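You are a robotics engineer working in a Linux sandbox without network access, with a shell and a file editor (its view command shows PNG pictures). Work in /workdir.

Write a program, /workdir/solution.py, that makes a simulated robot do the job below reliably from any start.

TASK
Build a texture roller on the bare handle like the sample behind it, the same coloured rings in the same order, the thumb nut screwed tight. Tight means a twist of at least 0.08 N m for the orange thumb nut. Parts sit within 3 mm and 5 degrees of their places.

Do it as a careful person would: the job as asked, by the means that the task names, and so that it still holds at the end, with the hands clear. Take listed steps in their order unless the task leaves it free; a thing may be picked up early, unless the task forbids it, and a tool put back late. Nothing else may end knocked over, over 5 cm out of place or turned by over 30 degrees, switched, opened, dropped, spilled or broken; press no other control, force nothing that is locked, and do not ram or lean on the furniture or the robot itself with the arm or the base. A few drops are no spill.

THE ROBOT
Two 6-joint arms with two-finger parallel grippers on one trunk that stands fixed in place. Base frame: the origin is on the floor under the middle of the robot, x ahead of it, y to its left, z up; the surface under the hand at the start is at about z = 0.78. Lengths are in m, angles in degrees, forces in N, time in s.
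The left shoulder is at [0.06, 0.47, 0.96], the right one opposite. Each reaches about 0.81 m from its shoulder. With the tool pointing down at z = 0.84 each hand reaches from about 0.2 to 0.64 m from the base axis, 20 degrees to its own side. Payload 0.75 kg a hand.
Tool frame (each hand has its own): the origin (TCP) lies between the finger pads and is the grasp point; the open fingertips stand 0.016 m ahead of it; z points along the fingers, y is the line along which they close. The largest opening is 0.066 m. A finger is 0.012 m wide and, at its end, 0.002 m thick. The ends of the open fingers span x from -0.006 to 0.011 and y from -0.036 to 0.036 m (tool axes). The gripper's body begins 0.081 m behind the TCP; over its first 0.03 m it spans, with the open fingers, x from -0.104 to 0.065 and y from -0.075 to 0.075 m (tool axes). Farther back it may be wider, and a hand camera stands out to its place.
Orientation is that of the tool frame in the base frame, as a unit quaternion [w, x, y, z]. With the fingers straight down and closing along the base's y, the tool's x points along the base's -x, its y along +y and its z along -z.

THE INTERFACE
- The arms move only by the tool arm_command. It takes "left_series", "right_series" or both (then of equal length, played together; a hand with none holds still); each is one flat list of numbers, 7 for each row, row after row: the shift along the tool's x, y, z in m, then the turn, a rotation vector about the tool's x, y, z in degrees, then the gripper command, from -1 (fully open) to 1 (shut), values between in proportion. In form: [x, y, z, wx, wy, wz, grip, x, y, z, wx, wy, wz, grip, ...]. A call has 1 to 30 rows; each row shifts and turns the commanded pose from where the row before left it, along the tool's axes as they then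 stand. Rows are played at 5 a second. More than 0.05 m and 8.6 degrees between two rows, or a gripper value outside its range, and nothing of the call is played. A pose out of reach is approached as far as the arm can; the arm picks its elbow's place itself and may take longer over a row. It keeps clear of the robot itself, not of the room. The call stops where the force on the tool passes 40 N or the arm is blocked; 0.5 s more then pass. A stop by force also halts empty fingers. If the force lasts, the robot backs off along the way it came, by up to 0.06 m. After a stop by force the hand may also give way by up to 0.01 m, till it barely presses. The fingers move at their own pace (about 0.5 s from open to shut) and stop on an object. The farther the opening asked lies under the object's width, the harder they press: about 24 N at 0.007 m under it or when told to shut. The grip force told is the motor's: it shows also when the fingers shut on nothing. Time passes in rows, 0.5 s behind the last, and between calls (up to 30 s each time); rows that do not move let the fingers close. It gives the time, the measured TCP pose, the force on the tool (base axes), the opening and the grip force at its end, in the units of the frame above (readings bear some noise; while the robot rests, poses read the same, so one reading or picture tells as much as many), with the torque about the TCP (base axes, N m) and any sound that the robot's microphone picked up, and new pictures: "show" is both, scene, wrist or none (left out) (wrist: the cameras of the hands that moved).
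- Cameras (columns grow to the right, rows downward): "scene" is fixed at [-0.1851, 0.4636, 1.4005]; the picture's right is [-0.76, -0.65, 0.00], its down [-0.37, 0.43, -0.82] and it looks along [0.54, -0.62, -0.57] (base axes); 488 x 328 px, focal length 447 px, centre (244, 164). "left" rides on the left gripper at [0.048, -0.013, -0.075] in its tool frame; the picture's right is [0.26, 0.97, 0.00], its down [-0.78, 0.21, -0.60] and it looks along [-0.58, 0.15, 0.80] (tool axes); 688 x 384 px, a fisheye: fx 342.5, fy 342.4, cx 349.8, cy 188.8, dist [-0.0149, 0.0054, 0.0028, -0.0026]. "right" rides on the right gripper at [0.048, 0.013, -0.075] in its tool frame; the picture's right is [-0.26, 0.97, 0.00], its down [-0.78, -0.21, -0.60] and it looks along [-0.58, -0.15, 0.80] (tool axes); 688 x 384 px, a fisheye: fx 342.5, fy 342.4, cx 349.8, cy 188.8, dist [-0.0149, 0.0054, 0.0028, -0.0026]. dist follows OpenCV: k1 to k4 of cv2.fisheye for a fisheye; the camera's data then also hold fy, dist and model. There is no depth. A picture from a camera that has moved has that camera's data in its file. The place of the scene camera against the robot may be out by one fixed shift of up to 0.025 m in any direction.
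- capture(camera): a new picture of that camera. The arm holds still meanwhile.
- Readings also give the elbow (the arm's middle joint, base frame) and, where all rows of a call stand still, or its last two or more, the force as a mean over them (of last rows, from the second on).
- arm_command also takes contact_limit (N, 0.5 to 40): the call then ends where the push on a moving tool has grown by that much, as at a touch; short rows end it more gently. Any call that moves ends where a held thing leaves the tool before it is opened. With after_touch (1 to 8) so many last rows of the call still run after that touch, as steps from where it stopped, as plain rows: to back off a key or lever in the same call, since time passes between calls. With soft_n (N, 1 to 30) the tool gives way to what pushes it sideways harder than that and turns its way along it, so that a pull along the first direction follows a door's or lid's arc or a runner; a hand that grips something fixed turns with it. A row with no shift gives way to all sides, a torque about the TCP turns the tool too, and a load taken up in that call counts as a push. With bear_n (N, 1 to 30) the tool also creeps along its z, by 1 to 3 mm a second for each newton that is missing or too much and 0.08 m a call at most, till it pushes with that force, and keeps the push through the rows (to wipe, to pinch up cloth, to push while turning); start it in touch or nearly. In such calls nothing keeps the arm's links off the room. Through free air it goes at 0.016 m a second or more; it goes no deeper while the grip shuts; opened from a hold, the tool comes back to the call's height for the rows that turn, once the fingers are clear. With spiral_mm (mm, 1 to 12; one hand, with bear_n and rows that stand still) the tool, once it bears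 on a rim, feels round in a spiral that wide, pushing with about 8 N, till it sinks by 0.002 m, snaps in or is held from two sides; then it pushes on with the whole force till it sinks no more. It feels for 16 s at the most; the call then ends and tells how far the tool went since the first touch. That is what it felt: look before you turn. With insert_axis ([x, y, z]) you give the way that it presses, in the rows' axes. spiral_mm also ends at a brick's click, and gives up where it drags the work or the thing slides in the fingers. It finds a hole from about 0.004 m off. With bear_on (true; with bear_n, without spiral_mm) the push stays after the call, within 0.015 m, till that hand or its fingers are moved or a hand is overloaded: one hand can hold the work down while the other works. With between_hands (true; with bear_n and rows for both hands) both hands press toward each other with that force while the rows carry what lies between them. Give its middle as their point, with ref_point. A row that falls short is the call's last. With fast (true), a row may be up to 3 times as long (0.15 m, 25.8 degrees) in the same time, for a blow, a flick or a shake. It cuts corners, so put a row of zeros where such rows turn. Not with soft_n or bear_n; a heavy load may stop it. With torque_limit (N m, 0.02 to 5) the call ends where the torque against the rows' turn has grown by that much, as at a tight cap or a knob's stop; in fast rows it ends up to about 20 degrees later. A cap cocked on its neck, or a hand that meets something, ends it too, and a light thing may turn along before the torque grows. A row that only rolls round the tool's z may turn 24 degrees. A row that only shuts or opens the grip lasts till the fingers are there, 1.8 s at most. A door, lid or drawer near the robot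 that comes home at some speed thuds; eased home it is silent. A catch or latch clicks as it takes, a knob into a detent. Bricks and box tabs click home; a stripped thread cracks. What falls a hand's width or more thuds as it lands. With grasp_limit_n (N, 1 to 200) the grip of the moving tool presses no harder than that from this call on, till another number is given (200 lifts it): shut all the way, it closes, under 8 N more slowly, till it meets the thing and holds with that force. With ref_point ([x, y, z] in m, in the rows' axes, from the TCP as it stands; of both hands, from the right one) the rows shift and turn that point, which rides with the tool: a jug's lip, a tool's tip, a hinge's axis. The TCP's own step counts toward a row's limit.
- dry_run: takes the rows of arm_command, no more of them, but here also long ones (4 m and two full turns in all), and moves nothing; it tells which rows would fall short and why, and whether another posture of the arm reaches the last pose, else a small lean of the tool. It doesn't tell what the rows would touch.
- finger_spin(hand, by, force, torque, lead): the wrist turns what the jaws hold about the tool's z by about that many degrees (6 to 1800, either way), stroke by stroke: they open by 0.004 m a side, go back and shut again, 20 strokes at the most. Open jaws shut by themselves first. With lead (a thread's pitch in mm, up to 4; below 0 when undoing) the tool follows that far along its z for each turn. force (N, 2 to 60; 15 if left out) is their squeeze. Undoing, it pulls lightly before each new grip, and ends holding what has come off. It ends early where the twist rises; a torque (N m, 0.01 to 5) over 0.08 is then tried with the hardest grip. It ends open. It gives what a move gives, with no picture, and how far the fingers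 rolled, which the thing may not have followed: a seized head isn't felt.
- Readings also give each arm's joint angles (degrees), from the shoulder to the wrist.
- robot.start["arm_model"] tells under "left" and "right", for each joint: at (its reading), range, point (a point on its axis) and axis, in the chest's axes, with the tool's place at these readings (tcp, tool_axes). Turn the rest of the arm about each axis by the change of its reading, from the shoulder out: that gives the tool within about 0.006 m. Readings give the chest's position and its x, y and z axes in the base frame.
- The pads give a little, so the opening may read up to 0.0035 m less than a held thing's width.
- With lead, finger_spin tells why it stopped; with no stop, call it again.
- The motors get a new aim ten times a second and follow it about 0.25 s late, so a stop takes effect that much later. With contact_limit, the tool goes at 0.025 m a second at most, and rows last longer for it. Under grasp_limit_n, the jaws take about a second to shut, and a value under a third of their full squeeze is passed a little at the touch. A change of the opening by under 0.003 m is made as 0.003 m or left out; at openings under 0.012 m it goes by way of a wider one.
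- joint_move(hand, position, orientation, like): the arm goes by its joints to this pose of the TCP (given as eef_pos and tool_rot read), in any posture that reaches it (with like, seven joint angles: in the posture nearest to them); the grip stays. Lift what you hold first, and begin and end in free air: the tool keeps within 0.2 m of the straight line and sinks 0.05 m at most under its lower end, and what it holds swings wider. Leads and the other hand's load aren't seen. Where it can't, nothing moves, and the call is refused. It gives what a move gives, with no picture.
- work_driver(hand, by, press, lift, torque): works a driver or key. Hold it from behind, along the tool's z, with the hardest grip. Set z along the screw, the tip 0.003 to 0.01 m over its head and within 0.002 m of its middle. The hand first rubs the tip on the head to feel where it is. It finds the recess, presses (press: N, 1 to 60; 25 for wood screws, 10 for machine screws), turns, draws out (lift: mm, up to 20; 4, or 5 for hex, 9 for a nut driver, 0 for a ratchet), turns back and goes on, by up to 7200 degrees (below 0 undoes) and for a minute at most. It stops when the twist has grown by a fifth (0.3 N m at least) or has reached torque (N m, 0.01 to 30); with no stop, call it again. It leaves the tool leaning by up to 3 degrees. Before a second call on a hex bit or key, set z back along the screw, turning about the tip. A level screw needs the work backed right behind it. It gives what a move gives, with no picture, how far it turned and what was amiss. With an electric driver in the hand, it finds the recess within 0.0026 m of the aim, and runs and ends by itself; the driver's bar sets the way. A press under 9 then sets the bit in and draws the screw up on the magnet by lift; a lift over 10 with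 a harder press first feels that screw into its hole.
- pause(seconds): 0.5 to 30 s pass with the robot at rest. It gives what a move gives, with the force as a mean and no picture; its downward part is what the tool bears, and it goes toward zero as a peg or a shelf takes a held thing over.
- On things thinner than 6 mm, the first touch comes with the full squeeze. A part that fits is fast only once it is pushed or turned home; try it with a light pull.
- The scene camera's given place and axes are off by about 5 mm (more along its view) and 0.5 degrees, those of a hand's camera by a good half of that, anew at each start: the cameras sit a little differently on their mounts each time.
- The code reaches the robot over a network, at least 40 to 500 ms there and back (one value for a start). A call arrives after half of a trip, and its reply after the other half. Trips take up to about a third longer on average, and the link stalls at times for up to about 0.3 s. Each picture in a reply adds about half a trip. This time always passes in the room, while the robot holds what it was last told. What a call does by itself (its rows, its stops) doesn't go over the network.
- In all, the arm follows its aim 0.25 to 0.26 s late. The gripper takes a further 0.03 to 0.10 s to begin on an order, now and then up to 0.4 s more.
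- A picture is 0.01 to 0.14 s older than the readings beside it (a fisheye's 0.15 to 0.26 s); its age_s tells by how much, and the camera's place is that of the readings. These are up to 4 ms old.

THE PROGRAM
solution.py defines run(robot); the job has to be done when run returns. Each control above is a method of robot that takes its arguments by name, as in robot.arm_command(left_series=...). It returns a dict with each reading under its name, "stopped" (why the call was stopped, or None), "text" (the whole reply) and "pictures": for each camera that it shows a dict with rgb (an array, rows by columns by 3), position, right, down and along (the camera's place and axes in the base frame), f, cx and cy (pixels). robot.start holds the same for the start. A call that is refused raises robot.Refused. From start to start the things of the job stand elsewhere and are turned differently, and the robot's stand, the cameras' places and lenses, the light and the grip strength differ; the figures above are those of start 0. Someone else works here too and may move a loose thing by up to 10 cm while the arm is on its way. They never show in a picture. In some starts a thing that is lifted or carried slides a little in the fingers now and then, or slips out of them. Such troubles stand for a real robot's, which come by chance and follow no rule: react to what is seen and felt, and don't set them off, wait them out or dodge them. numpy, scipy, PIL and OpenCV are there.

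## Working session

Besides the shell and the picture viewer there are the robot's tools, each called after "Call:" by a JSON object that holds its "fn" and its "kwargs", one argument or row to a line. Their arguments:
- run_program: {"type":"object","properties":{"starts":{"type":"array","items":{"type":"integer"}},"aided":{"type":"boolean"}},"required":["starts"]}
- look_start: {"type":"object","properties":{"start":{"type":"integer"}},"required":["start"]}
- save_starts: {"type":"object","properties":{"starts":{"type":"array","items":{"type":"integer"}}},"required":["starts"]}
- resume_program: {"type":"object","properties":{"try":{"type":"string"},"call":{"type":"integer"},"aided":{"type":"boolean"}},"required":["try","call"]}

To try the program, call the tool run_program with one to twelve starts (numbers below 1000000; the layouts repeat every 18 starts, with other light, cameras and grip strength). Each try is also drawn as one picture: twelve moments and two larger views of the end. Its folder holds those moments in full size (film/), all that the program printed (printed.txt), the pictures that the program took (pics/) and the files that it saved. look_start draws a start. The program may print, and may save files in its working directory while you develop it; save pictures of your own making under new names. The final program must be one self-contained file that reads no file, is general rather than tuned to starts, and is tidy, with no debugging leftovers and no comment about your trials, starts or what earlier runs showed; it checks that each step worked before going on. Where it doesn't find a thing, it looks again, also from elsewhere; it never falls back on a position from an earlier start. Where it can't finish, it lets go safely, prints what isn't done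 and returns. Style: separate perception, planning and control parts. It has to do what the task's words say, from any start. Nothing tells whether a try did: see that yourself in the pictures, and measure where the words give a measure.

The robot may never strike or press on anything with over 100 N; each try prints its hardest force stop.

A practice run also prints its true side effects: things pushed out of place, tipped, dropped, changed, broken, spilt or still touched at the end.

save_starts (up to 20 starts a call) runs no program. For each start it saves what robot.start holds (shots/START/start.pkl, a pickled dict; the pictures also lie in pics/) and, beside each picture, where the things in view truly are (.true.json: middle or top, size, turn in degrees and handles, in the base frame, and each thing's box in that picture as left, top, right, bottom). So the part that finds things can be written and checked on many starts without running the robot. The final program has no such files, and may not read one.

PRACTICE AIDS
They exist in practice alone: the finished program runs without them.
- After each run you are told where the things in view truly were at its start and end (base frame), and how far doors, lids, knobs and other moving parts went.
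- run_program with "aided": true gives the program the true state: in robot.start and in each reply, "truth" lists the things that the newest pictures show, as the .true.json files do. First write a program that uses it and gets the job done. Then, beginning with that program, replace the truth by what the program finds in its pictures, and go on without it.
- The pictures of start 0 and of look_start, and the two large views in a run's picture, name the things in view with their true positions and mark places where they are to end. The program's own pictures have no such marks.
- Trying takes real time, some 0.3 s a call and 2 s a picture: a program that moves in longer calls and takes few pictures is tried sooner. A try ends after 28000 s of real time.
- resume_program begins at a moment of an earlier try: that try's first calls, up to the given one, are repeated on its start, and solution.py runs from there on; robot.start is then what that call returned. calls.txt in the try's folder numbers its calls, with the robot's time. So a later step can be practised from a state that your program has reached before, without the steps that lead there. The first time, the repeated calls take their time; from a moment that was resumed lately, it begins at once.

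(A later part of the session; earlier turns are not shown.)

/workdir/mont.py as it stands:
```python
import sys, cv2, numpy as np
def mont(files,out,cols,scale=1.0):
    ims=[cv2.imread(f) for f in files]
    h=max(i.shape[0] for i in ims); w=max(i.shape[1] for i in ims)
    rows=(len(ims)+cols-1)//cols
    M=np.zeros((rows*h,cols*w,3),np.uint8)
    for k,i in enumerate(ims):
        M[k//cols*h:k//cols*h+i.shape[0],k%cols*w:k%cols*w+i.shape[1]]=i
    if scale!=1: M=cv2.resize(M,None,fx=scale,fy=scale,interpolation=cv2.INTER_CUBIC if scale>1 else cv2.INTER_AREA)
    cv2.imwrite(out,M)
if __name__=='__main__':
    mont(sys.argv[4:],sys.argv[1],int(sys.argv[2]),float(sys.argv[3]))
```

```bash
cd /workdir; cut -c1-230 runs/012_start0/log.txt
```

```text
   0     0  survey
   0     0    find_fixture
   0     0        find_fixture True left [384. -11. 790.] [-1.18  0.02  0.17 -6.22  0.92 -0.59]
   0     0    calibrate left
   0     0      travel left [ 341.    0. 1003.] yaw0 lean10
   3     6        recognise_fixture True left [385.  -6. 791.] [-0.97 -0.16 -0.16 -6.06  1.69  2.18]
   3     6        stock green purple red blue disc fix0.70
   3     6    read_sample left
   3     6      travel left [323.  37. 965.] yaw0 lean0
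   5     9        rings ['blue', 'yellow', 'red', 'green', 'black']
   5     9        stock green yellow purple red blue disc washer fix0.67
   5     9      travel left [323.  37. 990.] yaw0 lean0
   7    12        rings ['blue', 'yellow', 'red', 'green', 'black']
   7    12        stock green yellow purple red blue disc washer fix0.66
   7    12    travel left [347. 165. 975.] yaw0 lean0
   9    16      stock green yellow purple red black blue disc washer fix0.70
   9    16    calibrate right
   9    16      travel right [ 360.  -42. 1003.] yaw-0 lean5
  12    24        recognise_fixture True right [389. -15. 789.] [-0.79  1.51 -1.84 -3.27 -0.58 -3.31]
  12    24        stock green yellow purple red black blue disc washer nut fix0.54
  12    24    travel right [ 347. -305.  974.] yaw0 lean0
  14    29      stock green yellow purple red black blue disc washer nut fix0.79
  14    29  mount core
  14    29    search core
  14    29      travel left [346. 148. 981.] yaw0 lean0
  17    35        find False core unknown TRUE [-102. -121.] z[ 0. 65.] yaw-45.0 tilt0
  17    35      travel right [320. -43. 981.] yaw0 lean0
  20    48        find True core[board] [-102.  -121.5] z0.1 yaw-45 tilt0.1 TRUE [-102. -121.] z[ 0. 65.] yaw-45.0 tilt0
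  20    48    pick core
  20    48        hold 0.6 right [ 287. -145.  857.] yaw46 lean10 -> 0.3 handle [ 0.  0. 95.] yaw-30 lean0 tool [335.  18. 952.] yaw60 lean10
  21    52      travel right [ 287. -145.  902.] yaw46 lean10
  23    56        watch True core[board] [-102.1 -120.8] z0.2 yaw-44 tilt0.2 b0.98 fix0.62 TRUE [-102. -121.] z[ 0. 65.] yaw-45.0 tilt0
  23    56        hold 0.6 right [ 283. -142.  853.] yaw47 lean10 -> 0.3 handle [ 0.  0. 95.] yaw-30 lean0 tool [334.  20. 947.] yaw60 lean10
  23    56      take right core [ 283. -142.  853.] yaw47 lean10
  25    58          watch True core[board] [-102.2 -121. ] z0.1 yaw-44 tilt0.2 b0.95 fix0.62 TRUE [-102. -121.] z[ 0. 65.] yaw-45.0 tilt0
  26    60          settled 1 [ 0.4 -0.4  3.9] lag [-3.5  1.2 -1.8] q [ 58.   8. 117.   0.  44.  13.]
  32    66          settled 5 [-0.5 -1.1 -1.6] lag [-0.8  1.  -1.1] q [ 57.  11. 119.   0.  39.  13.]
  33    67          shut 15.2
  33    67    deliver core
  33    67      thread_on core [ 0.  0. 95.] yaw-45 lean0
  33    67        travel right [333.  19. 973.] yaw46 lean10
  35    72          watch True core[right] [-46.6  42.4] z129.0 yaw-44 tilt0.3 axle[3.5 2. ] inhand[ 9.9  0.2 58.8] b0.74 fix0.62 TRUE [-46.  42.] z[128. 193.] yaw-44.0 tilt0
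  40    78          settled 4 [ 0.2 -0.4 -2.7] lag [-1.3 -0.1 13.6] q [62. 33. 62.  1. 75. 17.]
  41    78          watch True core[right] [-50.1  40.2] z106.0 yaw-44 tilt0.3 axle[-0.  -0.2] inhand[ 9.9  0.2 58.8] b0.81 fix0.67 TRUE [-50.  40.] z[105. 171.] yaw-44.0 tilt0
  47    85          settled 6 [-0.3 -0.7 -0.3] lag [-1.1 -0.5 10.1] q [62. 33. 64.  1. 72. 17.]
  48    85          watch True core[right] [-50.5  39.6] z95.0 yaw-46 tilt0.0 axle[-0.3 -0.6] inhand[ 9.9  0.2 58.7] b0.83 fix0.70 TRUE [-50.  39.] z[ 94. 159.] yaw-45.0 tilt0
  51    88          watch True core[handle] [-50.4  40. ] z18.7 yaw-45 tilt0.1 axle[ 0.  -0.4] b0.89 fix0.66 TRUE [-50.  40.] z[18. 83.] yaw-45.0 tilt0
  51    88    MOUNTED core[handle] [-50.4  40. ] z18.7 yaw-45 tilt0.1 axle[ 0.  -0.4] TRUE [-50.  40.] z[18. 83.] yaw-45.0 tilt0 cpu 21
  51    88  mount blue
  51    88    pick blue
  51    88        hold 0.2 left [386. 206. 810.] yaw0 lean0 -> 0.1 handle [ 0.  0. 75.] yaw-44 lean0 tool [336.  15. 885.] yaw-44 lean0
  52    92      travel left [386. 206. 855.] yaw0 lean0
  55   101        watch True blue[board] [ -0.1 228.5] z0.6 yaw0 tilt0.2 b1.73 fix0.71 TRUE [  0. 228.] z[ 0. 12.] yaw-90.0 tilt0
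  55   101        hold 0.2 left [385. 206. 810.] yaw1 lean0 -> 0.1 handle [ 0.  0. 75.] yaw-44 lean0 tool [336.  15. 885.] yaw-44 lean0
  55   101      take left blue [385. 206. 810.] yaw1 lean0
  57   102          watch True blue[board] [ -0.1 228.6] z0.6 yaw0 tilt0.2 b1.71 fix0.77 TRUE [  0. 228.] z[ 0. 12.] yaw-90.0 tilt0
  57   102          settled 0 [ 0.5 -0.8  6.9] lag [-1.1  4.  -6. ] q [ 38.  22. 106.   7.  51.  37.]
  60   106          settled 2 [ 0.2  0.4 -0.3] lag [-2.7  3.3 -5. ] q [ 39.  25. 107.   6.  47.  37.]
  61   108          shut 43.8
  61   108    deliver blue
  61   108      thread_on blue [ 0.  0. 75.] yaw-44 lean0
  61   108        travel left [336.  15. 932.] yaw-44 lean0
  63   112          watch True blue[left] [-52.8  39.2] z127.2 yaw-50 tilt0.8 axle[-2.5 -1.4] inhand[ 4.   0.1 19.9] b1.57 fix0.64 TRUE [-53.  39.] z[126. 138.] yaw-141.0 tilt0
  74   124          settled 10 [-0.5  0.3 -2.6] lag [ 0.1 -3.3 10.7] q [58. 36. 64.  7. 79. 18.]
  75   124          watch True blue[left] [-51.3  41.2] z104.5 yaw-48 tilt0.8 axle[-1.1  0.7] inhand[ 3.8  0.1 21.2] b1.60 fix0.61 TRUE [-51.  40.] z[103. 117.] yaw-138.0 tilt1
  98   148          settled 23 [-0.5  1.5 -2. ] lag [ 0.1  1.2 -5.5] q [58. 37. 68.  7. 74. 22.]
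  99   148          watch True blue[left] [-51.1  42.3] z73.3 yaw-45 tilt0.6 axle[-0.9  1.7] inhand[ 3.8  0.1 21.2] b1.62 fix0.62 TRUE [-51.  42.] z[72. 85.] yaw-135.0 tilt1
 102   152          watch True blue[handle] [-50.5  41.3] z24.6 yaw-44 tilt1.1 axle[-0.2  0.3] b1.68 fix0.63 TRUE [-50.  41.] z[23. 35.] yaw-134.0 tilt0
 102   152    MOUNTED blue[handle] [-50.5  41.3] z24.6 yaw-44 tilt1.1 axle[-0.2  0.3] TRUE [-50.  41.] z[23. 35.] yaw-134.0 tilt0 cpu 29
 102   152  mount yellow
 102   152    pick yellow
 102   152        hold 0.8 left [463. 129. 809.] yaw18 lean0 -> 0.1 handle [ 0.  0. 75.] yaw-45 lean0 tool [335.  16. 885.] yaw-44 lean0
 102   152      travel left [463. 129. 854.] yaw18 lean0
 104   162        watch True yellow[board] [ 77.7 147.8] z0.2 yaw-0 tilt0.3 b1.42 fix0.67 TRUE [ 51. 113.] z[ 0. 12.] yaw-92.0 tilt0
 104   162        hold 1.0 left [459. 130. 810.] yaw1 lean0 -> 0.1 handle [ 0.  0. 75.] yaw-45 lean0 tool [332.  18. 885.] yaw-44 lean0
 104   162      take left yellow [459. 130. 810.] yaw1 lean0
 106   164            find False yellow unknown TRUE [25. 78.] z[ 0. 12.] yaw-92.0 tilt0
 106   164          watch False yellow unknown b0.00 fix0.67 TRUE [25. 78.] z[ 0. 12.] yaw-92.0 tilt0
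 106   164    PRINT Trying again, as the yellow has moved.
 106   164    search yellow
 106   164      travel left [420. 130. 975.] yaw0 lean0
 109   170        find True yellow[board] [25.2 77.9] z-0.0 yaw-2 tilt0.1 TRUE [25. 78.] z[ 0. 12.] yaw-92.0 tilt0
 109   170    pick yellow
 109   170        hold 4.0 left [403.  61. 810.] yaw-91 lean20 -> 1.1 handle [ 0.  0. 75.] yaw45 lean0 tool [328.  22. 885.] yaw-44 lean20
 110   174      travel left [403.  61. 855.] yaw-91 lean20
 112   179        watch True yellow[board] [25.1 78.1] z0.1 yaw-2 tilt0.2 b1.48 fix0.65 TRUE [25. 78.] z[ 0. 12.] yaw-92.0 tilt0
 112   179        hold 4.1 left [403.  61. 810.] yaw-91 lean20 -> 1.1 handle [ 0.  0. 75.] yaw45 lean0 tool [328.  22. 885.] yaw-44 lean20
 112   179      take left yellow [403.  61. 810.] yaw-91 lean20
 114   181          watch True yellow[board] [25.3 77.9] z-0.2 yaw-2 tilt0.2 b1.50 fix0.64 TRUE [25. 78.] z[ 0. 12.] yaw-92.0 tilt0
 114   181          settled 0 [0.7 0.5 7.9] lag [ -1.4   1.  -10.5] q [ 44.  35.  86.  26.  46. -62.]
 116   184          settled 1 [ 0.8 -0.6 -0.1] lag [-2.6  2.1 -8.2] q [ 44.  37.  86.  27.  43. -63.]
 117   185          shut 43.8
 117   185    deliver yellow
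 117   185      thread_on yellow [ 0.  0. 75.] yaw45 lean0
 117   185        travel left [329.  21. 932.] yaw-44 lean20
 119   191          watch True yellow[left] [-49.8  40. ] z123.8 yaw45 tilt0.0 axle[ 0.4 -0.8] inhand[ 5.6  0.1 18.3] b1.51 fix0.57 TRUE [-50.  40.] z[123. 135.] yaw-45.0 tilt0
 129   202          settled 9 [-0.1  0.1  0.9] lag [-1.4  0.7 -2.6] q [61. 22. 89. -1. 49. 18.]
 130   202          watch True yellow[left] [-50.3  41.1] z109.6 yaw45 tilt0.2 axle[-0.2  0.4] inhand[ 5.6  0.1 18.3] b1.44 fix0.59 TRUE [-51.  41.] z[109. 121.] yaw-45.0 tilt0
 149   222          settled 19 [-0.7 -0.3  0.1] lag [ 1.5  2.  -6.5] q [61. 25. 92. -2. 43. 19.]
 150   222          watch True yellow[left] [-50.8  41. ] z74.7 yaw45 tilt0.2 axle[-0.6  0.2] inhand[ 5.6  0.1 18.2] b1.44 fix0.62 TRUE [-51.  41.] z[75. 87.] yaw-45.0 tilt0
 153   225          watch True yellow[handle] [-49.9  40.3] z35.3 yaw-45 tilt0.3 axle[ 0.2 -0.3] b1.29 fix0.61 TRUE [-50.  40.] z[35. 47.] yaw-45.0 tilt0
 153   225    MOUNTED yellow[handle] [-49.9  40.3] z35.3 yaw-45 tilt0.3 axle[ 0.2 -0.3] TRUE [-50.  40.] z[35. 47.] yaw-45.0 tilt0 cpu 41
 153   225  mount red
 153   225    pick red
 153   225        hold 0.2 left [296. 204. 809.] yaw-89 lean0 -> 0.1 handle [ 0.  0. 75.] yaw44 lean0 tool [331.  18. 884.] yaw-44 lean0
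 153   225      travel left [296. 204. 854.] yaw-89 lean0
 155   235        watch True red[board] [-77.9 228.4] z0.3 yaw0 tilt0.2 b1.34 fix0.73 TRUE [-78. 228.] z[ 0. 12.] yaw-90.0 tilt0
 155   235        hold 0.2 left [296. 203. 809.] yaw-88 lean0 -> 0.1 handle [ 0.  0. 75.] yaw44 lean0 tool [331.  18. 884.] yaw-44 lean0
 155   235      take left red [296. 203. 809.] yaw-88 lean0
 157   236          watch True red[board] [-77.9 228.4] z0.3 yaw-0 tilt0.1 b1.37 fix0.73 TRUE [-78. 228.] z[ 0. 12.] yaw-90.0 tilt0
 158   238          settled 1 [-0.6 -0.2  6.1] lag [ 0.4  4.7 -5.4] q [ 48.  14. 120.   7.  45. -44.]
 162   242          settled 3 [ 0.5 -0.1 -1.1] lag [-1.   4.9 -5.5] q [ 48.  17. 120.   7.  41. -44.]
 163   244          shut 43.8
 163   244    deliver red
 163   244      thread_on red [ 0.  0. 75.] yaw44 lean0
 163   244        travel left [330.  18. 930.] yaw-44 lean0
 165   249          watch True red[left] [-51.   39.4] z130.8 yaw44 tilt0.9 axle[-0.8 -1.3] inhand[ 3.2  0.1 18. ] b1.45 fix0.63 TRUE [-51.  39.] z[130. 142.] yaw-46.0 tilt0
 167   252          settled 1 [-0.6  0.4  0.2] lag [ 1.   1.8 -4. ] q [58. 36. 64.  7. 79. 11.]
 168   252          watch True red[left] [-50.9  41. ] z108.9 yaw44 tilt0.4 axle[-0.7  0.4] inhand[ 3.2  0.1 18. ] b1.45 fix0.67 TRUE [-51.  41.] z[108. 121.] yaw-46.0 tilt1
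 183   268          settled 15 [-0.2  0.9 -0.2] lag [-0.8  2.2 -5.8] q [58. 37. 68.  7. 73. 11.]
 184   268          watch True red[left] [-50.4  41.4] z74.5 yaw44 tilt0.5 axle[-0.2  0.8] inhand[ 3.3  0.1 18. ] b1.47 fix0.67 TRUE [-51.  41.] z[74. 86.] yaw-46.0 tilt0
 187   271          watch True red[handle] [-49.8  40.4] z47.2 yaw-46 tilt0.5 axle[ 0.4 -0.4] b1.29 fix0.63 TRUE [-50.  40.] z[47. 59.] yaw-46.0 tilt0
 187   271    MOUNTED red[handle] [-49.8  40.4] z47.2 yaw-46 tilt0.5 axle[ 0.4 -0.4] TRUE [-50.  40.] z[47. 59.] yaw-46.0 tilt0 cpu 49
 187   271  mount green
 187   271    pick green
 187   271        hold 0.3 left [301. 127. 809.] yaw2 lean0 -> 0.1 handle [ 0.  0. 75.] yaw-47 lean0 tool [331.  18. 884.] yaw-45 lean0
 187   271      travel left [301. 127. 854.] yaw2 lean0
 189   280        watch True green[board] [-78.  148.4] z0.2 yaw0 tilt0.2 b1.29 fix0.71 TRUE [-78. 148.] z[ 0. 12.] yaw-90.0 tilt0
 189   280        hold 0.3 left [301. 127. 809.] yaw2 lean0 -> 0.1 handle [ 0.  0. 75.] yaw-47 lean0 tool [330.  18. 884.] yaw-45 lean0
 189   280      take left green [301. 127. 809.] yaw2 lean0
 191   282          watch True green[board] [-78.  148.4] z0.3 yaw0 tilt0.2 b1.35 fix0.61 TRUE [-78. 148.] z[ 0. 12.] yaw-90.0 tilt0
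 191   282          settled 0 [-1.   0.5  7.6] lag [ 3.   2.1 -8.6] q [ 54.  23. 104.   6.  52.  53.]
 194   285          settled 2 [ 0.7  0.2 -1.2] lag [ 0.8  3.5 -5.4] q [ 54.  26. 105.   6.  48.  53.]
 195   287          shut 43.8
 195   287    deliver green
 195   287      thread_on green [ 0.  0. 75.] yaw-47 lean0
 195   287        travel left [331.  17. 930.] yaw-45 lean0
 197   291          watch True green[left] [-50.3  37.7] z129.2 yaw-46 tilt0.8 axle[ 0.1 -3.1] inhand[ 4.1  0.1 18.4] b1.40 fix0.63 TRUE [-51.  37.] z[129. 141.] yaw-136.0 tilt0
 199   294          settled 1 [ 0.1 -0.2  1.4] lag [ 0.7  2.6 -4.4] q [58. 35. 64.  7. 79. 10.]
 200   294          watch True green[left] [-50.2  40.4] z110.6 yaw-47 tilt0.4 axle[ 0.1 -0.3] inhand[ 4.1  0.2 18.4] b1.37 fix0.69 TRUE [-51.  40.] z[110. 123.] yaw-137.0 tilt0
 216   312          settled 16 [-0.4  0.3 -0.1] lag [ 0.1  1.6 -6.1] q [58. 37. 68.  7. 74. 10.]
 217   312          watch True green[left] [-50.5  41. ] z74.4 yaw-47 tilt0.7 axle[-0.3  0.3] inhand[ 4.2  0.1 18.4] b1.39 fix0.68 TRUE [-51.  41.] z[74. 87.] yaw-137.0 tilt0
 220   316          watch True green[handle] [-50.1  41. ] z58.9 yaw-46 tilt0.1 axle[0.1 0.3] b1.32 fix0.60 TRUE [-50.  41.] z[59. 71.] yaw-136.0 tilt0
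 220   316    MOUNTED green[handle] [-50.1  41. ] z58.9 yaw-46 tilt0.1 axle[0.1 0.3] TRUE [-50.  41.] z[59. 71.] yaw-136.0 tilt0 cpu 58
 220   316  mount black
 220   316    pick black
 220   316        hold 0.2 left [454. 211. 809.] yaw2 lean0 -> 0.1 handle [ 0.  0. 75.] yaw-46 lean0 tool [330.  18. 884.] yaw-44 lean0
 220   316      travel left [454. 211. 854.] yaw2 lean0
 222   324        watch True black[board] [ 78.5 228.5] z0.6 yaw0 tilt0.2 b1.45 fix0.69 TRUE [ 78. 228.] z[ 0. 12.] yaw-90.0 tilt0
 222   324        hold 0.2 left [455. 212. 809.] yaw2 lean0 -> 0.1 handle [ 0.  0. 75.] yaw-46 lean0 tool [330.  18. 884.] yaw-44 lean0
 222   324      take left black [455. 212. 809.] yaw2 lean0
 224   326          watch True black[board] [ 78.3 228.7] z0.3 yaw0 tilt0.2 b1.48 fix0.62 TRUE [ 78. 228.] z[ 0. 12.] yaw-90.0 tilt0
 227   330          settled 3 [0.5 0.5 2.6] lag [ 3.6  3.4 -3.2] q [32. 32. 89.  7. 58. 30.]
 233   336          settled 5 [-0.2 -0.1  0.2] lag [-0.1  2.  -5.5] q [32. 34. 90.  7. 55. 31.]
 234   337          shut 43.8
 234   337    deliver black
 234   337      thread_on black [ 0.  0. 75.] yaw-46 lean0
 234   337        travel left [330.  18. 932.] yaw-45 lean0
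 236   342          watch True black[left] [-51.8  37.3] z128.6 yaw-46 tilt1.0 axle[-1.5 -3.3] inhand[ 3.7  0.1 19.5] b1.49 fix0.66 TRUE [-52.  37.] z[128. 140.] yaw-136.0 tilt0
 238   345          settled 1 [0.3 0.6 0.8] lag [-0.1  3.  -4.7] q [58. 36. 63.  7. 80. 11.]
 239   345          watch True black[left] [-50.   41.3] z109.9 yaw-46 tilt0.3 axle[0.1 0.8] inhand[ 3.7  0.1 19.5] b1.43 fix0.67 TRUE [-50.  41.] z[109. 122.] yaw-136.0 tilt1
 256   363          settled 17 [-0.1  0.9 -2.5] lag [-0.8 -0.  -3.1] q [58. 38. 67.  7. 74. 11.]
 257   363          watch True black[left] [-50.3  41.5] z72.7 yaw-46 tilt0.9 axle[-0.3  0.9] inhand[ 3.9 -0.  19.3] b1.43 fix0.70 TRUE [-50.  41.] z[72. 85.] yaw-136.0 tilt1
 260   367          watch True black[handle] [-50.1  41. ] z71.5 yaw-46 tilt0.1 axle[-0.   0.4] b1.42 fix0.63 TRUE [-50.  41.] z[71. 83.] yaw-136.0 tilt0
 260   367    MOUNTED black[handle] [-50.1  41. ] z71.5 yaw-46 tilt0.1 axle[-0.   0.4] TRUE [-50.  41.] z[71. 83.] yaw-136.0 tilt0 cpu 64
 260   367  mount disc
 260   367    pick disc
 260   367        hold 0.3 right [ 439. -248.  812.] yaw32 lean0 -> 0.2 handle [ 0.  0. 95.] yaw15 lean0 tool [330.  23. 899.] yaw47 lean0
 261   371      travel right [ 439. -248.  857.] yaw32 lean0
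 264   380        watch True disc[board] [  50.1 -232.6] z7.7 yaw1 tilt0.1 b1.02 fix0.83 TRUE [  50. -232.] z[ 8. 13.] yaw-90.0 tilt0
 264   380        hold 0.3 right [ 435. -249.  812.] yaw32 lean0 -> 0.2 handle [ 0.  0. 95.] yaw15 lean0 tool [328.  23. 900.] yaw47 lean0
 264   380      take right disc [ 435. -249.  812.] yaw32 lean0
 266   382          watch True disc[board] [  49.9 -232.4] z7.9 yaw-0 tilt0.1 b0.98 fix0.80 TRUE [  50. -232.] z[ 8. 13.] yaw-90.0 tilt0
 266   382          settled 0 [0.4 1.  8.1] lag [-0.7 -1.9 -4.6] q [ 29.  24. 103.   4.  52.  -2.]
 268   384          settled 1 [ 0.4 -0.3  0.6] lag [-0.3 -1.6 -3.2] q [ 29.  26. 104.   4.  50.  -2.]
 269   386          shut 35.0
 269   386    deliver disc
 269   386      thread_on disc [ 0.  0. 95.] yaw75 lean0
 269   386        travel right [324.  24. 928.] yaw108 lean0
 271   391          watch True disc[right] [-48.1  39.2] z119.8 yaw75 tilt0.9 axle[ 2.2 -1.3] inhand[ 3.9 -0.2 15.5] b0.89 fix0.65 TRUE [-48.  39.] z[119. 125.] yaw-15.0 tilt1
 273   394          settled 1 [ 0.6 -0.2 -0.5] lag [-1.8  0.6  3.7] q [ 61.  44.  51.   4.  86. -46.]
 274   394          watch True disc[right] [-49.6  40.1] z108.8 yaw74 tilt0.8 axle[ 0.7 -0.3] inhand[ 4.  -0.2 15.4] b0.96 fix0.65 TRUE [-50.  40.] z[109. 114.] yaw-15.0 tilt1
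 282   403          settled 8 [-0.7 -0.3 -1.5] lag [-2.4  0.1  1.3] q [ 61.  44.  53.   5.  83. -46.]
 283   403          watch True disc[right] [-50.9  40. ] z93.7 yaw74 tilt0.3 axle[-0.6 -0.4] inhand[ 4.1 -0.2 15.3] b0.90 fix0.65 TRUE [-51.  40.] z[94. 99.] yaw-14.0 tilt0
 286   406          watch True disc[handle] [-50.2  40.5] z83.5 yaw1 tilt0.7 axle[0.  0.3] b1.01 fix0.64 TRUE [-50.  41.] z[83. 88.] yaw-14.0 tilt0
 286   406    MOUNTED disc[handle] [-50.2  40.5] z83.5 yaw1 tilt0.7 axle[0.  0.3] TRUE [-50.  41.] z[83. 88.] yaw-14.0 tilt0 cpu 68
 286   406  mount washer
 286   406    pick washer
 286   406        hold 0.6 right [ 337. -187.  812.] yaw32 lean0 -> 0.5 handle [ 0.  0. 95.] yaw45 lean0 tool [325.  23. 899.] yaw77 lean0
 287   409      travel right [ 337. -187.  857.] yaw32 lean0
 289   413        watch True washer[board] [ -45.1 -168.2] z7.6 yaw0 tilt0.1 b1.02 fix0.70 TRUE [ -46. -167.] z[ 8. 11.] yaw-90.0 tilt0
 289   413        hold 0.6 right [ 336. -187.  812.] yaw32 lean0 -> 0.5 handle [ 0.  0. 95.] yaw45 lean0 tool [325.  23. 899.] yaw76 lean0
 289   413      take right washer [ 336. -187.  812.] yaw32 lean0
 291   415          watch True washer[board] [ -44.6 -167.9] z7.2 yaw-0 tilt0.2 b0.92 fix0.67 TRUE [ -46. -167.] z[ 8. 11.] yaw-90.0 tilt0
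 291   415          settled 0 [ 1.4 -0.4  7.5] lag [-2.2 -1.6 -5.5] q [ 45.  18. 112.   5.  48.  14.]
 294   418          settled 2 [-0.7  0.1 -0.4] lag [-3.3 -1.1 -2.7] q [ 45.  21. 113.   4.  45.  14.]
 295   420          shut 19.0
 295   420    deliver washer
 295   420      thread_on washer [ 0.  0. 95.] yaw60 lean0
 295   420        travel right [323.  22. 926.] yaw92 lean0
 297   425          watch True washer[right] [-49.6  41.4] z128.0 yaw60 tilt1.3 axle[0.8 1.2] inhand[ 3.2 -0.1 12.3] b0.95 fix0.65 TRUE [-49.  42.] z[127. 131.] yaw-30.0 tilt1
 299   428          settled 1 [-0.2 -0.3 -1.5] lag [-1.2 -0.7 -0.7] q [ 61.  42.  54.   5.  83. -31.]
 300   428          watch True washer[right] [-50.9  40.3] z107.6 yaw61 tilt0.3 axle[-0.5  0.2] inhand[ 3.2 -0.1 12.3] b0.88 fix0.68 TRUE [-50.  41.] z[107. 110.] yaw-30.0 tilt1
 303   431          settled 3 [-0.6 -0.9 -2.3] lag [0.1 0.1 6.6] q [ 61.  43.  56.   5.  80. -31.]
 304   431          watch True washer[right] [-50.2  40.9] z91.1 yaw61 tilt5.7 axle[0.2 0.6] inhand[ 1.6 -1.  14.2] b0.68 fix0.66 TRUE [-50.  39.] z[92. 96.] yaw-30.0 tilt1
 307   435          watch True washer[handle] [-50.2  39.9] z89.5 yaw0 tilt0.4 axle[ 0.4 -0.2] b0.80 fix0.66 TRUE [-49.  41.] z[88. 91.] yaw-30.0 tilt0
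 307   435    MOUNTED washer[handle] [-50.2  39.9] z89.5 yaw0 tilt0.4 axle[ 0.4 -0.2] TRUE [-49.  41.] z[88. 91.] yaw-30.0 tilt0 cpu 72
 307   435  mount nut
 307   435    pick nut
 307   435        hold 0.4 right [ 366. -390.  800.] yaw17 lean0 -> 0.2 handle [ 0.  0. 99.] yaw45 lean0 tool [324.  23. 909.] yaw61 lean0
 308   437      travel right [ 366. -390.  845.] yaw17 lean0
 310   443        watch True nut[board] [ -16.8 -372.4] z-9.4 yaw0 tilt0.1 b0.93 fix0.98 TRUE [ -17. -370.] z[-9.  5.] yaw-26.0 tilt0
 310   443        hold 0.4 right [ 367. -390.  800.] yaw17 lean0 -> 0.2 handle [ 0.  0. 99.] yaw45 lean0 tool [324.  24. 909.] yaw61 lean0
 310   443      take right nut [ 367. -390.  800.] yaw17 lean0
 312   444          watch True nut[board] [ -15.2 -373.4] z-9.5 yaw1 tilt0.3 b0.92 fix0.98 TRUE [ -17. -370.] z[-9.  5.] yaw-26.0 tilt0
 312   444          settled 0 [-0.9 -0.2  8.4] lag [-2.9 -1.6 -3.1] q [ 12.   9. 131.   5.  40.  -4.]
 314   447          settled 1 [-0.3 -0.7  0.6] lag [-3.3 -0.8 -1.7] q [ 12.  12. 132.   5.  36.  -4.]
 315   448          shut 24.5
 315   448    deliver nut
 315   448      thread_on nut [ 0.  0. 99.] yaw60 lean0
 315   448        travel right [323.  24. 933.] yaw76 lean0
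 317   454          watch True nut[right] [-51.8  40.5] z122.2 yaw60 tilt1.4 axle[-1.2  0.2] inhand[ 3.7 -0.6 20.7] b0.86 fix0.63 TRUE [-52.  40.] z[125. 139.] yaw33.0 tilt1
 320   458          settled 2 [-0.   0.2 -1. ] lag [ 0.8  1.3 15.1] q [ 61.  41.  54.   4.  82. -14.]
 321   458          watch True nut[right] [-50.7  39.9] z107.4 yaw60 tilt0.4 axle[-0.1 -0.2] inhand[ 3.9 -0.7 20.4] b0.92 fix0.65 TRUE [-51.  39.] z[110. 125.] yaw33.0 tilt2
 335   473          settled 14 [-0.6  0.6  0.2] lag [-1.9 -0.2 -2.3] q [ 61.  41.  56.   4.  80. -14.]
 336   473          watch True nut[right] [-51.4  40.4] z99.3 yaw59 tilt0.2 axle[-0.8  0.3] inhand[ 4.  -0.6 20.3] b0.93 fix0.66 TRUE [-51.  40.] z[101. 117.] yaw33.0 tilt2
 338   477        TEXT heard: thud
 339   477            find False nut unknown TRUE [-139.   31.] z[-312. -287.] yaw134.0 tilt160
 339   477          watch False nut unknown b0.00 fix0.64 TRUE [-139.   31.] z[-312. -287.] yaw134.0 tilt160
 339   477    search nut
 339   477      travel left [287.  22. 975.] yaw0 lean0
 340   483        TEXT heard: thud, thud
 343   488        find False nut unknown TRUE [-122.   93.] z[-794. -758.] yaw71.0 tilt90
 343   488      travel right [308. -38. 975.] yaw0 lean0
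 347   499        find False nut unknown TRUE [-122.   93.] z[-794. -758.] yaw71.0 tilt90
 347   499      travel left [335. 153. 975.] yaw0 lean0
 350   507        find False nut unknown TRUE [-122.   93.] z[-794. -758.] yaw71.0 tilt90
 350   507      travel right [ 251. -189.  975.] yaw0 lean0
 353   515        find False nut unknown TRUE [-122.   93.] z[-794. -758.] yaw71.0 tilt90
 353   515      travel right [ 411. -166.  975.] yaw0 lean0
 355   520        find False nut unknown TRUE [-122.   93.] z[-794. -758.] yaw71.0 tilt90
 355   520      travel right [ 323. -307.  975.] yaw0 lean0
 357   523        find False nut unknown TRUE [-122.   93.] z[-794. -758.] yaw71.0 tilt90
 357   523      travel right [299.  -5. 975.] yaw50 lean0
 359   528        find False nut unknown TRUE [-122.   93.] z[-794. -758.] yaw71.0 tilt90
 359   528      travel right [321. -64. 975.] yaw50 lean0
 361   532        find False nut unknown TRUE [-122.   93.] z[-794. -758.] yaw71.0 tilt90
 361   532      travel left [347. 126. 975.] yaw50 lean0
 364   542        find False nut unknown TRUE [-122.   93.] z[-794. -758.] yaw71.0 tilt90
 364   542      travel right [ 264. -216.  975.] yaw50 lean0
 367   551        find False nut unknown TRUE [-122.   93.] z[-794. -758.] yaw71.0 tilt90
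 367   551      travel right [ 423. -193.  975.] yaw50 lean0
 369   555        find False nut unknown TRUE [-122.   93.] z[-794. -758.] yaw71.0 tilt90
 369   555      travel right [ 336. -334.  975.] yaw50 lean0
 371   558        find False nut unknown TRUE [-122.   93.] z[-794. -758.] yaw71.0 tilt90
 371   558      travel left [299.  49. 975.] yaw-50 lean0
 374   566        find False nut unknown TRUE [-122.   93.] z[-794. -758.] yaw71.0 tilt90
 374   566      travel left [312.   4. 975.] yaw-50 lean5
 376   569        find False nut unknown TRUE [-122.   93.] z[-794. -758.] yaw71.0 tilt90
 376   569      travel left [347. 180. 975.] yaw-50 lean0
 378   574        find False nut unknown TRUE [-122.   93.] z[-794. -758.] yaw71.0 tilt90
 378   574      travel right [ 264. -162.  975.] yaw-50 lean0
 381   583        find False nut unknown TRUE [-122.   93.] z[-794. -758.] yaw71.0 tilt90
 381   583      travel right [ 423. -139.  975.] yaw-50 lean0
 383   587        find False nut unknown TRUE [-122.   93.] z[-794. -758.] yaw71.0 tilt90
 383   587      travel right [ 336. -281.  975.] yaw-50 lean0
 385   591        find False nut unknown TRUE [-122.   93.] z[-794. -758.] yaw71.0 tilt90
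 385   591  PRINT Giving up, as the nut is nowhere in sight. Not done: put on the nut, tighten the nut.
 385   591  withdraw
 386   596  PRINT end cpu 96
```

```bash
cd /workdir; cat > lg <<'E'
#!/bin/bash
# lg run from to : compact log
awk -v a=${2:-0} -v b=${3:-99999} '$1>=a && $1<=b' /workdir/runs/$1*/log.txt | sed -E 's/ +/ /g; s/\[ /[/g; s/\.( |\])/\1/g; s/ lag .*q / q/' | grep -vE "${4:- (take|deliver|thread_on|mount|stock) }" | cut -d' ' -f2,4- | cut -c1-200
E
chmod +x lg; ./lg 012_start1 285 487; cd runs/012_start0; python ../../mont.py ../../v/m.jpg 2 0.9 o0310_nut.jpg o0312_nut.jpg o0321_nut.jpg o0336_nut.jpg
```

```text
285 travel left [384 -85 858] yaw-58 lean20
287 watch True washer[board] [-45 -168.5] z7.9 yaw1 tilt0.1 b0.88 fix0.70 TRUE [-45 -168] z[8 11] yaw-90.0 tilt0
287 hold 3.5 left [383 -85 814] yaw-58 lean20 -> 1.7 handle [0 0 95] yaw15 lean0 tool [375 123 901] yaw-44 lean20
289 watch True washer[board] [-45 -168.4] z7.8 yaw1 tilt0.2 b0.84 fix0.70 TRUE [-45 -168] z[8 11] yaw-90.0 tilt0
289 settled 0 [0.9 0.2 5.5] q[60 56 45 1 60 -1]
295 settled 5 [-0.4 0.2 0 ] q[61 57 46 1 58 -2]
296 shut 18.7
296 travel left [375 123 929] yaw-44 lean20
298 watch True washer[left] [-48.3 38.7] z123.5 yaw16 tilt1.4 axle[1.5 -1.5] inhand[3.2 0.2 14.9] b0.79 fix0.57 TRUE [-50 39] z[124 128] yaw-76.0 tilt1
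303 settled 4 [-0.3 -0.8 0.8] q[50 14 103 -2 43 4]
304 watch True washer[left] [-49.6 39.2] z109.2 yaw16 tilt1.7 axle[0.2 -1.1] inhand[2.7 0.3 15.8] b0.81 fix0.56 TRUE [-52 40] z[111 114] yaw-76.0 tilt1
313 settled 9 [-0.4 0.1 0.3] q[50 16 102 -2 44 4]
314 watch True washer[left] [-50.9 41.1] z96.3 yaw17 tilt1.4 axle[-1.1 0.8] inhand[3.5 0.1 14.4] b0.73 fix0.56 TRUE [-52 41] z[97 100] yaw-76.0 tilt1
317 find True washer[board] [196.6 -289.2] z-8.9 yaw-0 tilt0.0 TRUE [-51 40] z[88 91] yaw-74.0 tilt0
317 watch False washer[board] [196.6 -289.2] z-8.9 yaw-0 tilt0.0 b0.78 fix0.64 TRUE [-51 40] z[88 91] yaw-74.0 tilt0
317 pick washer
317 hold 8.5 right [629 -202 800] yaw31 lean10 -> 4.8 board [-96 -108 0] yaw30 lean0 tool [333 -25 809] yaw61 lean10
318 travel right [629 -202 845] yaw31 lean10
321 find False washer unknown TRUE [-51 40] z[88 91] yaw-74.0 tilt0
321 watch False washer unknown b0.00 fix0.00 TRUE [-51 40] z[88 91] yaw-74.0 tilt0
321 PRINT Trying again, as the washer is no longer where it was.
321 search washer
321 travel right [561 -217 976] yaw-0 lean10
324 find True washer[board] [200.7 -124.7] z1.7 yaw-0 tilt9.6 TRUE [-51 40] z[88 91] yaw-74.0 tilt0
324 pick washer
324 hold 14.5 right [627 -40 807] yaw30 lean31 -> 6.2 handle [0 0 95] yaw60 lean0 tool [377 118 900] yaw91 lean40
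325 travel right [627 -40 852] yaw30 lean31
327 find False washer unknown TRUE [-51 40] z[88 91] yaw-74.0 tilt0
327 watch False washer unknown b0.00 fix0.00 TRUE [-51 40] z[88 91] yaw-74.0 tilt0
327 PRINT Trying again, as the washer is no longer where it was.
327 search washer
327 travel right [535 -80 976] yaw-2 lean20
330 find False washer unknown TRUE [-51 40] z[88 91] yaw-74.0 tilt0
330 travel right [452 -76 977] yaw-0 lean5
332 find False washer unknown TRUE [-51 40] z[88 91] yaw-74.0 tilt0
332 travel left [362 63 977] yaw0 lean0
336 find True washer[handle] [-50.3 40.2] z88.5 yaw0 tilt1.4 axle[-0.4 -0.2] TRUE [-51 40] z[88 91] yaw-74.0 tilt0
336 MOUNTED washer[handle] [-50.3 40.2] z88.5 yaw0 tilt1.4 axle[-0.4 -0.2] TRUE [-51 40] z[88 91] yaw-74.0 tilt0 cpu 77
336 pick nut
336 hold 6.9 right [393 -185 806] yaw91 lean10 -> 4.9 board [-96 -48 0] yaw-45 lean0 tool [332 35 813] yaw46 lean10
337 travel right [393 -185 851] yaw91 lean10
340 watch True nut[board] [-39.7 -266.2] z-0.8 yaw0 tilt0.2 b0.83 fix0.66 TRUE [-41 -266] z[0 14] yaw69.0 tilt0
340 hold 5.4 right [391 -180 809] yaw91 lean0 -> 5.1 board [-96 -48 0] yaw60 lean0 tool [328 35 810] yaw151 lean0
342 watch True nut[board] [-39.9 -266.5] z-0.9 yaw1 tilt0.2 b0.67 fix0.77 TRUE [-41 -266] z[0 14] yaw69.0 tilt0
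343 settled 1 [-1.5 0.1 2.8] q[43 26 101 -2 52 -48]
349 settled 5 [-0.7 0.1 -0.1] q[43 28 102 -2 49 -47]
350 shut 24.5
350 set_down nut [-96 -48 0] yaw60 lean0
350 travel right [328 36 834] yaw151 lean0
352 watch True nut[right] [-94.8 -48.1] z30.3 yaw58 tilt29.9 inhand[-0.2 0.9 16.3] b0.97 fix0.52 TRUE [-95 -47] z[28 43] yaw131.0 tilt1
359 TEXT right hand out of reach, approached as far as the arm can: row 1 (row 1: the arm would meet the robot's body; short by 0.003 m and 0.0 degrees)
360 TEXT right hand out of reach, approached as far as the arm can: row 1 (row 1: the arm would meet the robot's body; short by 0.004 m and 0.0 degrees)
361 TEXT right hand out of reach, approached as far as the arm can: row 1 (row 1: the arm would meet the robot's body; short by 0.003 m and 1.0 degrees)
362 TEXT right hand out of reach, approached as far as the arm can: row 1 (row 1: the arm would meet the robot's body; short by 0.003 m and 1.0 degrees)
363 pick nut
363 hold 1.0 left [337 35 810] yaw-29 lean0 -> 0.1 handle [0 0 99] yaw45 lean0 tool [378 121 909] yaw-44 lean0
364 travel left [337 35 855] yaw-29 lean0
368 watch True nut[board] [-90.1 -46.7] z-0.2 yaw60 tilt0.2 b0.88 fix0.65 TRUE [-91 -46] z[0 14] yaw136.0 tilt0
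368 hold 1.1 left [340 34 810] yaw-29 lean0 -> 0.1 handle [0 0 99] yaw45 lean0 tool [378 121 909] yaw-44 lean0
370 watch True nut[board] [-90.2 -45.4] z-1.3 yaw60 tilt0.3 b0.84 fix0.69 TRUE [-91 -46] z[0 14] yaw136.0 tilt0
370 settled 0 [-0.4 -0.1 4.9] q[58 41 71 1 68 25]
374 settled 3 [0.3 -0.2 0.5] q[58 43 72 2 66 25]
375 shut 24.2
375 travel left [378 120 933] yaw-43 lean1
377 watch True nut[left] [-59 43.4] z111.9 yaw49 tilt31.8 axle[-6.2 0.9] inhand[10.9 -1.5 25.4] b0.86 fix0.61 TRUE [-50 37] z[118 133] yaw122.0 tilt1
377 PRINT Trying again, as the left hand cannot reach its goal.
377 travel left [366 102 928] yaw-121 lean33
379 watch True nut[left] [-54.4 27.3] z132.6 yaw-31 tilt20.3 axle[-3.3 -10.9] inhand[4.5 -0.6 16.5] b0.77 fix0.60 TRUE [-55 26] z[119 149] yaw41.0 tilt32
384 settled 4 [-0.6 -0.7 -2.1] q[54 31 75 -9 81 -68]
385 watch True nut[left] [-51 39.5] z106.0 yaw-31 tilt4.1 axle[-0.8 -1.2] inhand[4.2 0.3 16.5] b0.87 fix0.64 TRUE [-52 37] z[102 120] yaw44.0 tilt7
390 settled 5 [0.5 0.4 1.1] q[54 34 70 -10 88 -69]
391 watch True nut[left] [-50.7 40.6] z108.5 yaw-31 tilt3.2 axle[-0.8 0.1] inhand[2.7 0.3 17.8] b0.92 fix0.62 TRUE [-51 39] z[104 125] yaw44.0 tilt11
396 settled 5 [-0.5 -0.5 -0.2] q[55 35 68 -13 90 -67]
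397 watch True nut[left] [-50.6 39.5] z108.4 yaw-31 tilt0.6 axle[-0.6 -0.7] inhand[2.4 0.3 17.9] b0.98 fix0.64 TRUE [-51 38] z[104 126] yaw43.0 tilt14
406 settled 9 [0.3 -0.1 0.4] q[56 35 70 -14 88 -67]
407 watch True nut[left] [-50.7 39.9] z99.5 yaw-31 tilt0.5 axle[-0.6 -0.4] inhand[2.4 0.2 17.9] b0.88 fix0.63 TRUE [-51 39] z[95 117] yaw43.0 tilt14
410 watch True nut[handle] [-50 39.8] z94.9 yaw-1 tilt1.0 axle[-0.1 0.2] b0.94 fix0.63 TRUE [-50 40] z[98 112] yaw44.0 tilt0
410 MOUNTED nut[handle] [-50 39.8] z94.9 yaw-1 tilt1.0 axle[-0.1 0.2] TRUE [-50 40] z[98 112] yaw44.0 tilt0 cpu 91
410 tighten nut
410 travel left [376 123 934] yaw106 lean0
413 watch True nut[handle] [-50.5 40.5] z95.7 yaw0 tilt1.8 axle[-0.5 1.2] b0.77 fix0.67 TRUE [-50 40] z[98 112] yaw44.0 tilt0
415 watch True nut[handle] [-50.7 40.5] z96.0 yaw0 tilt2.6 axle[-0.6 1.2] b0.79 fix0.69 TRUE [-50 40] z[98 112] yaw44.0 tilt0
424 settled 9 [0 0.6 1 ] q[48 26 83 2 72 150]
425 shut 24.7
426 rolled to 150 twist -0.01
428 rolled to -150 twist 0.01
429 watch True nut[handle] [-51 40.5] z95.2 yaw1 tilt3.2 axle[-0.5 1.3] b0.78 fix0.64 TRUE [-51 40] z[97 111] yaw104.0 tilt0
434 settled 5 [-0.6 -0 -0.7] q[48 27 83 2 71 149]
435 shut 24.7
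436 rolled to 150 twist 0.06
438 rolled to -150 twist 0.02
439 watch True nut[handle] [-50.9 40.5] z94.5 yaw1 tilt3.4 axle[-0.3 0.7] b0.85 fix0.67 TRUE [-50 40] z[97 111] yaw165.0 tilt0
439 settled 0 [-0.1 0.5 -0.2] q[48 27 83 2 72 150]
440 shut 24.7
441 rolled to 150 twist 0.03
443 rolled to -150 twist -0.06
444 watch True nut[handle] [-50.3 40.7] z93.6 yaw2 tilt2.3 axle[-0.3 1.1] b0.76 fix0.66 TRUE [-50 40] z[96 110] yaw-134.0 tilt0
445 settled 1 [0.1 -0.5 0.1] q[48 27 83 2 71 150]
446 shut 24.7
447 rolled to 150 twist -0.00
449 rolled to -150 twist 0.01
450 watch True nut[handle] [-50 39.5] z93.9 yaw0 tilt3.4 axle[-0.1 0.3] b0.74 fix0.66 TRUE [-50 40] z[95 109] yaw-74.0 tilt0
450 settled 0 [0.4 0.5 -0.5] q[48 27 83 2 71 150]
451 shut 24.7
452 rolled to 150 twist 0.02
454 rolled to -149 twist -0.01
455 watch True nut[handle] [-50.4 40.3] z92.6 yaw0 tilt2.3 axle[-0.5 0.7] b0.80 fix0.67 TRUE [-51 40] z[94 108] yaw-14.0 tilt0
458 settled 3 [-0.1 0.3 0.4] q[48 27 83 2 71 150]
459 shut 24.7
460 rolled to 150 twist 0.00
462 rolled to -149 twist -0.02
463 watch True nut[handle] [-50.2 39 ] z92.5 yaw0 tilt2.9 axle[-0.2 -0.1] b0.73 fix0.66 TRUE [-51 40] z[93 107] yaw47.0 tilt0
463 settled 0 [-0.2 -0.1 0.5] q[48 27 83 2 71 149]
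464 shut 24.7
465 rolled to 150 twist 0.05
467 rolled to -149 twist -0.04
468 watch True nut[handle] [-50.1 38.6] z92.3 yaw1 tilt4.1 axle[-0 -0.4] b0.73 fix0.66 TRUE [-51 40] z[92 106] yaw108.0 tilt0
468 settled 0 [-0.6 0.2 0.5] q[48 27 83 2 71 149]
469 shut 24.7
470 STOP stopped in row 7 (left hand): the torque grew by the amount asked; the commanded pose is now the measured one
470 rolled to -96 twist -0.13
472 rolled to -150 twist -0.00
473 watch True nut[handle] [-49.9 38.3] z92.7 yaw1 tilt3.2 axle[0.2 -0.5] b0.66 fix0.64 TRUE [-51 40] z[92 106] yaw54.0 tilt0
475 settled 2 [-0.4 -0.6 -2.1] q[48 27 83 2 71 150]
476 shut 24.7
477 turned to -148 twist 0.14 w 24.7
478 turned to -145 twist 0.14 w 24.7
479 turned to -143 twist 0.12 w 24.7
480 turned to -140 twist 0.19 w 24.5
481 turned to -136 twist 0.13 w 24.5
482 turned to -134 twist 0.25 w 24.2
484 watch True nut[handle] [-49.2 39.3] z95.6 yaw-1 tilt1.1 axle[0 -0.5] b0.47 fix0.61 TRUE [-50 40] z[92 106] yaw44.0 tilt0
484 PRINT Giving up, as the nut has jammed above its seat Not done: tighten the nut.
484 withdraw
487 PRINT end cpu 97
```

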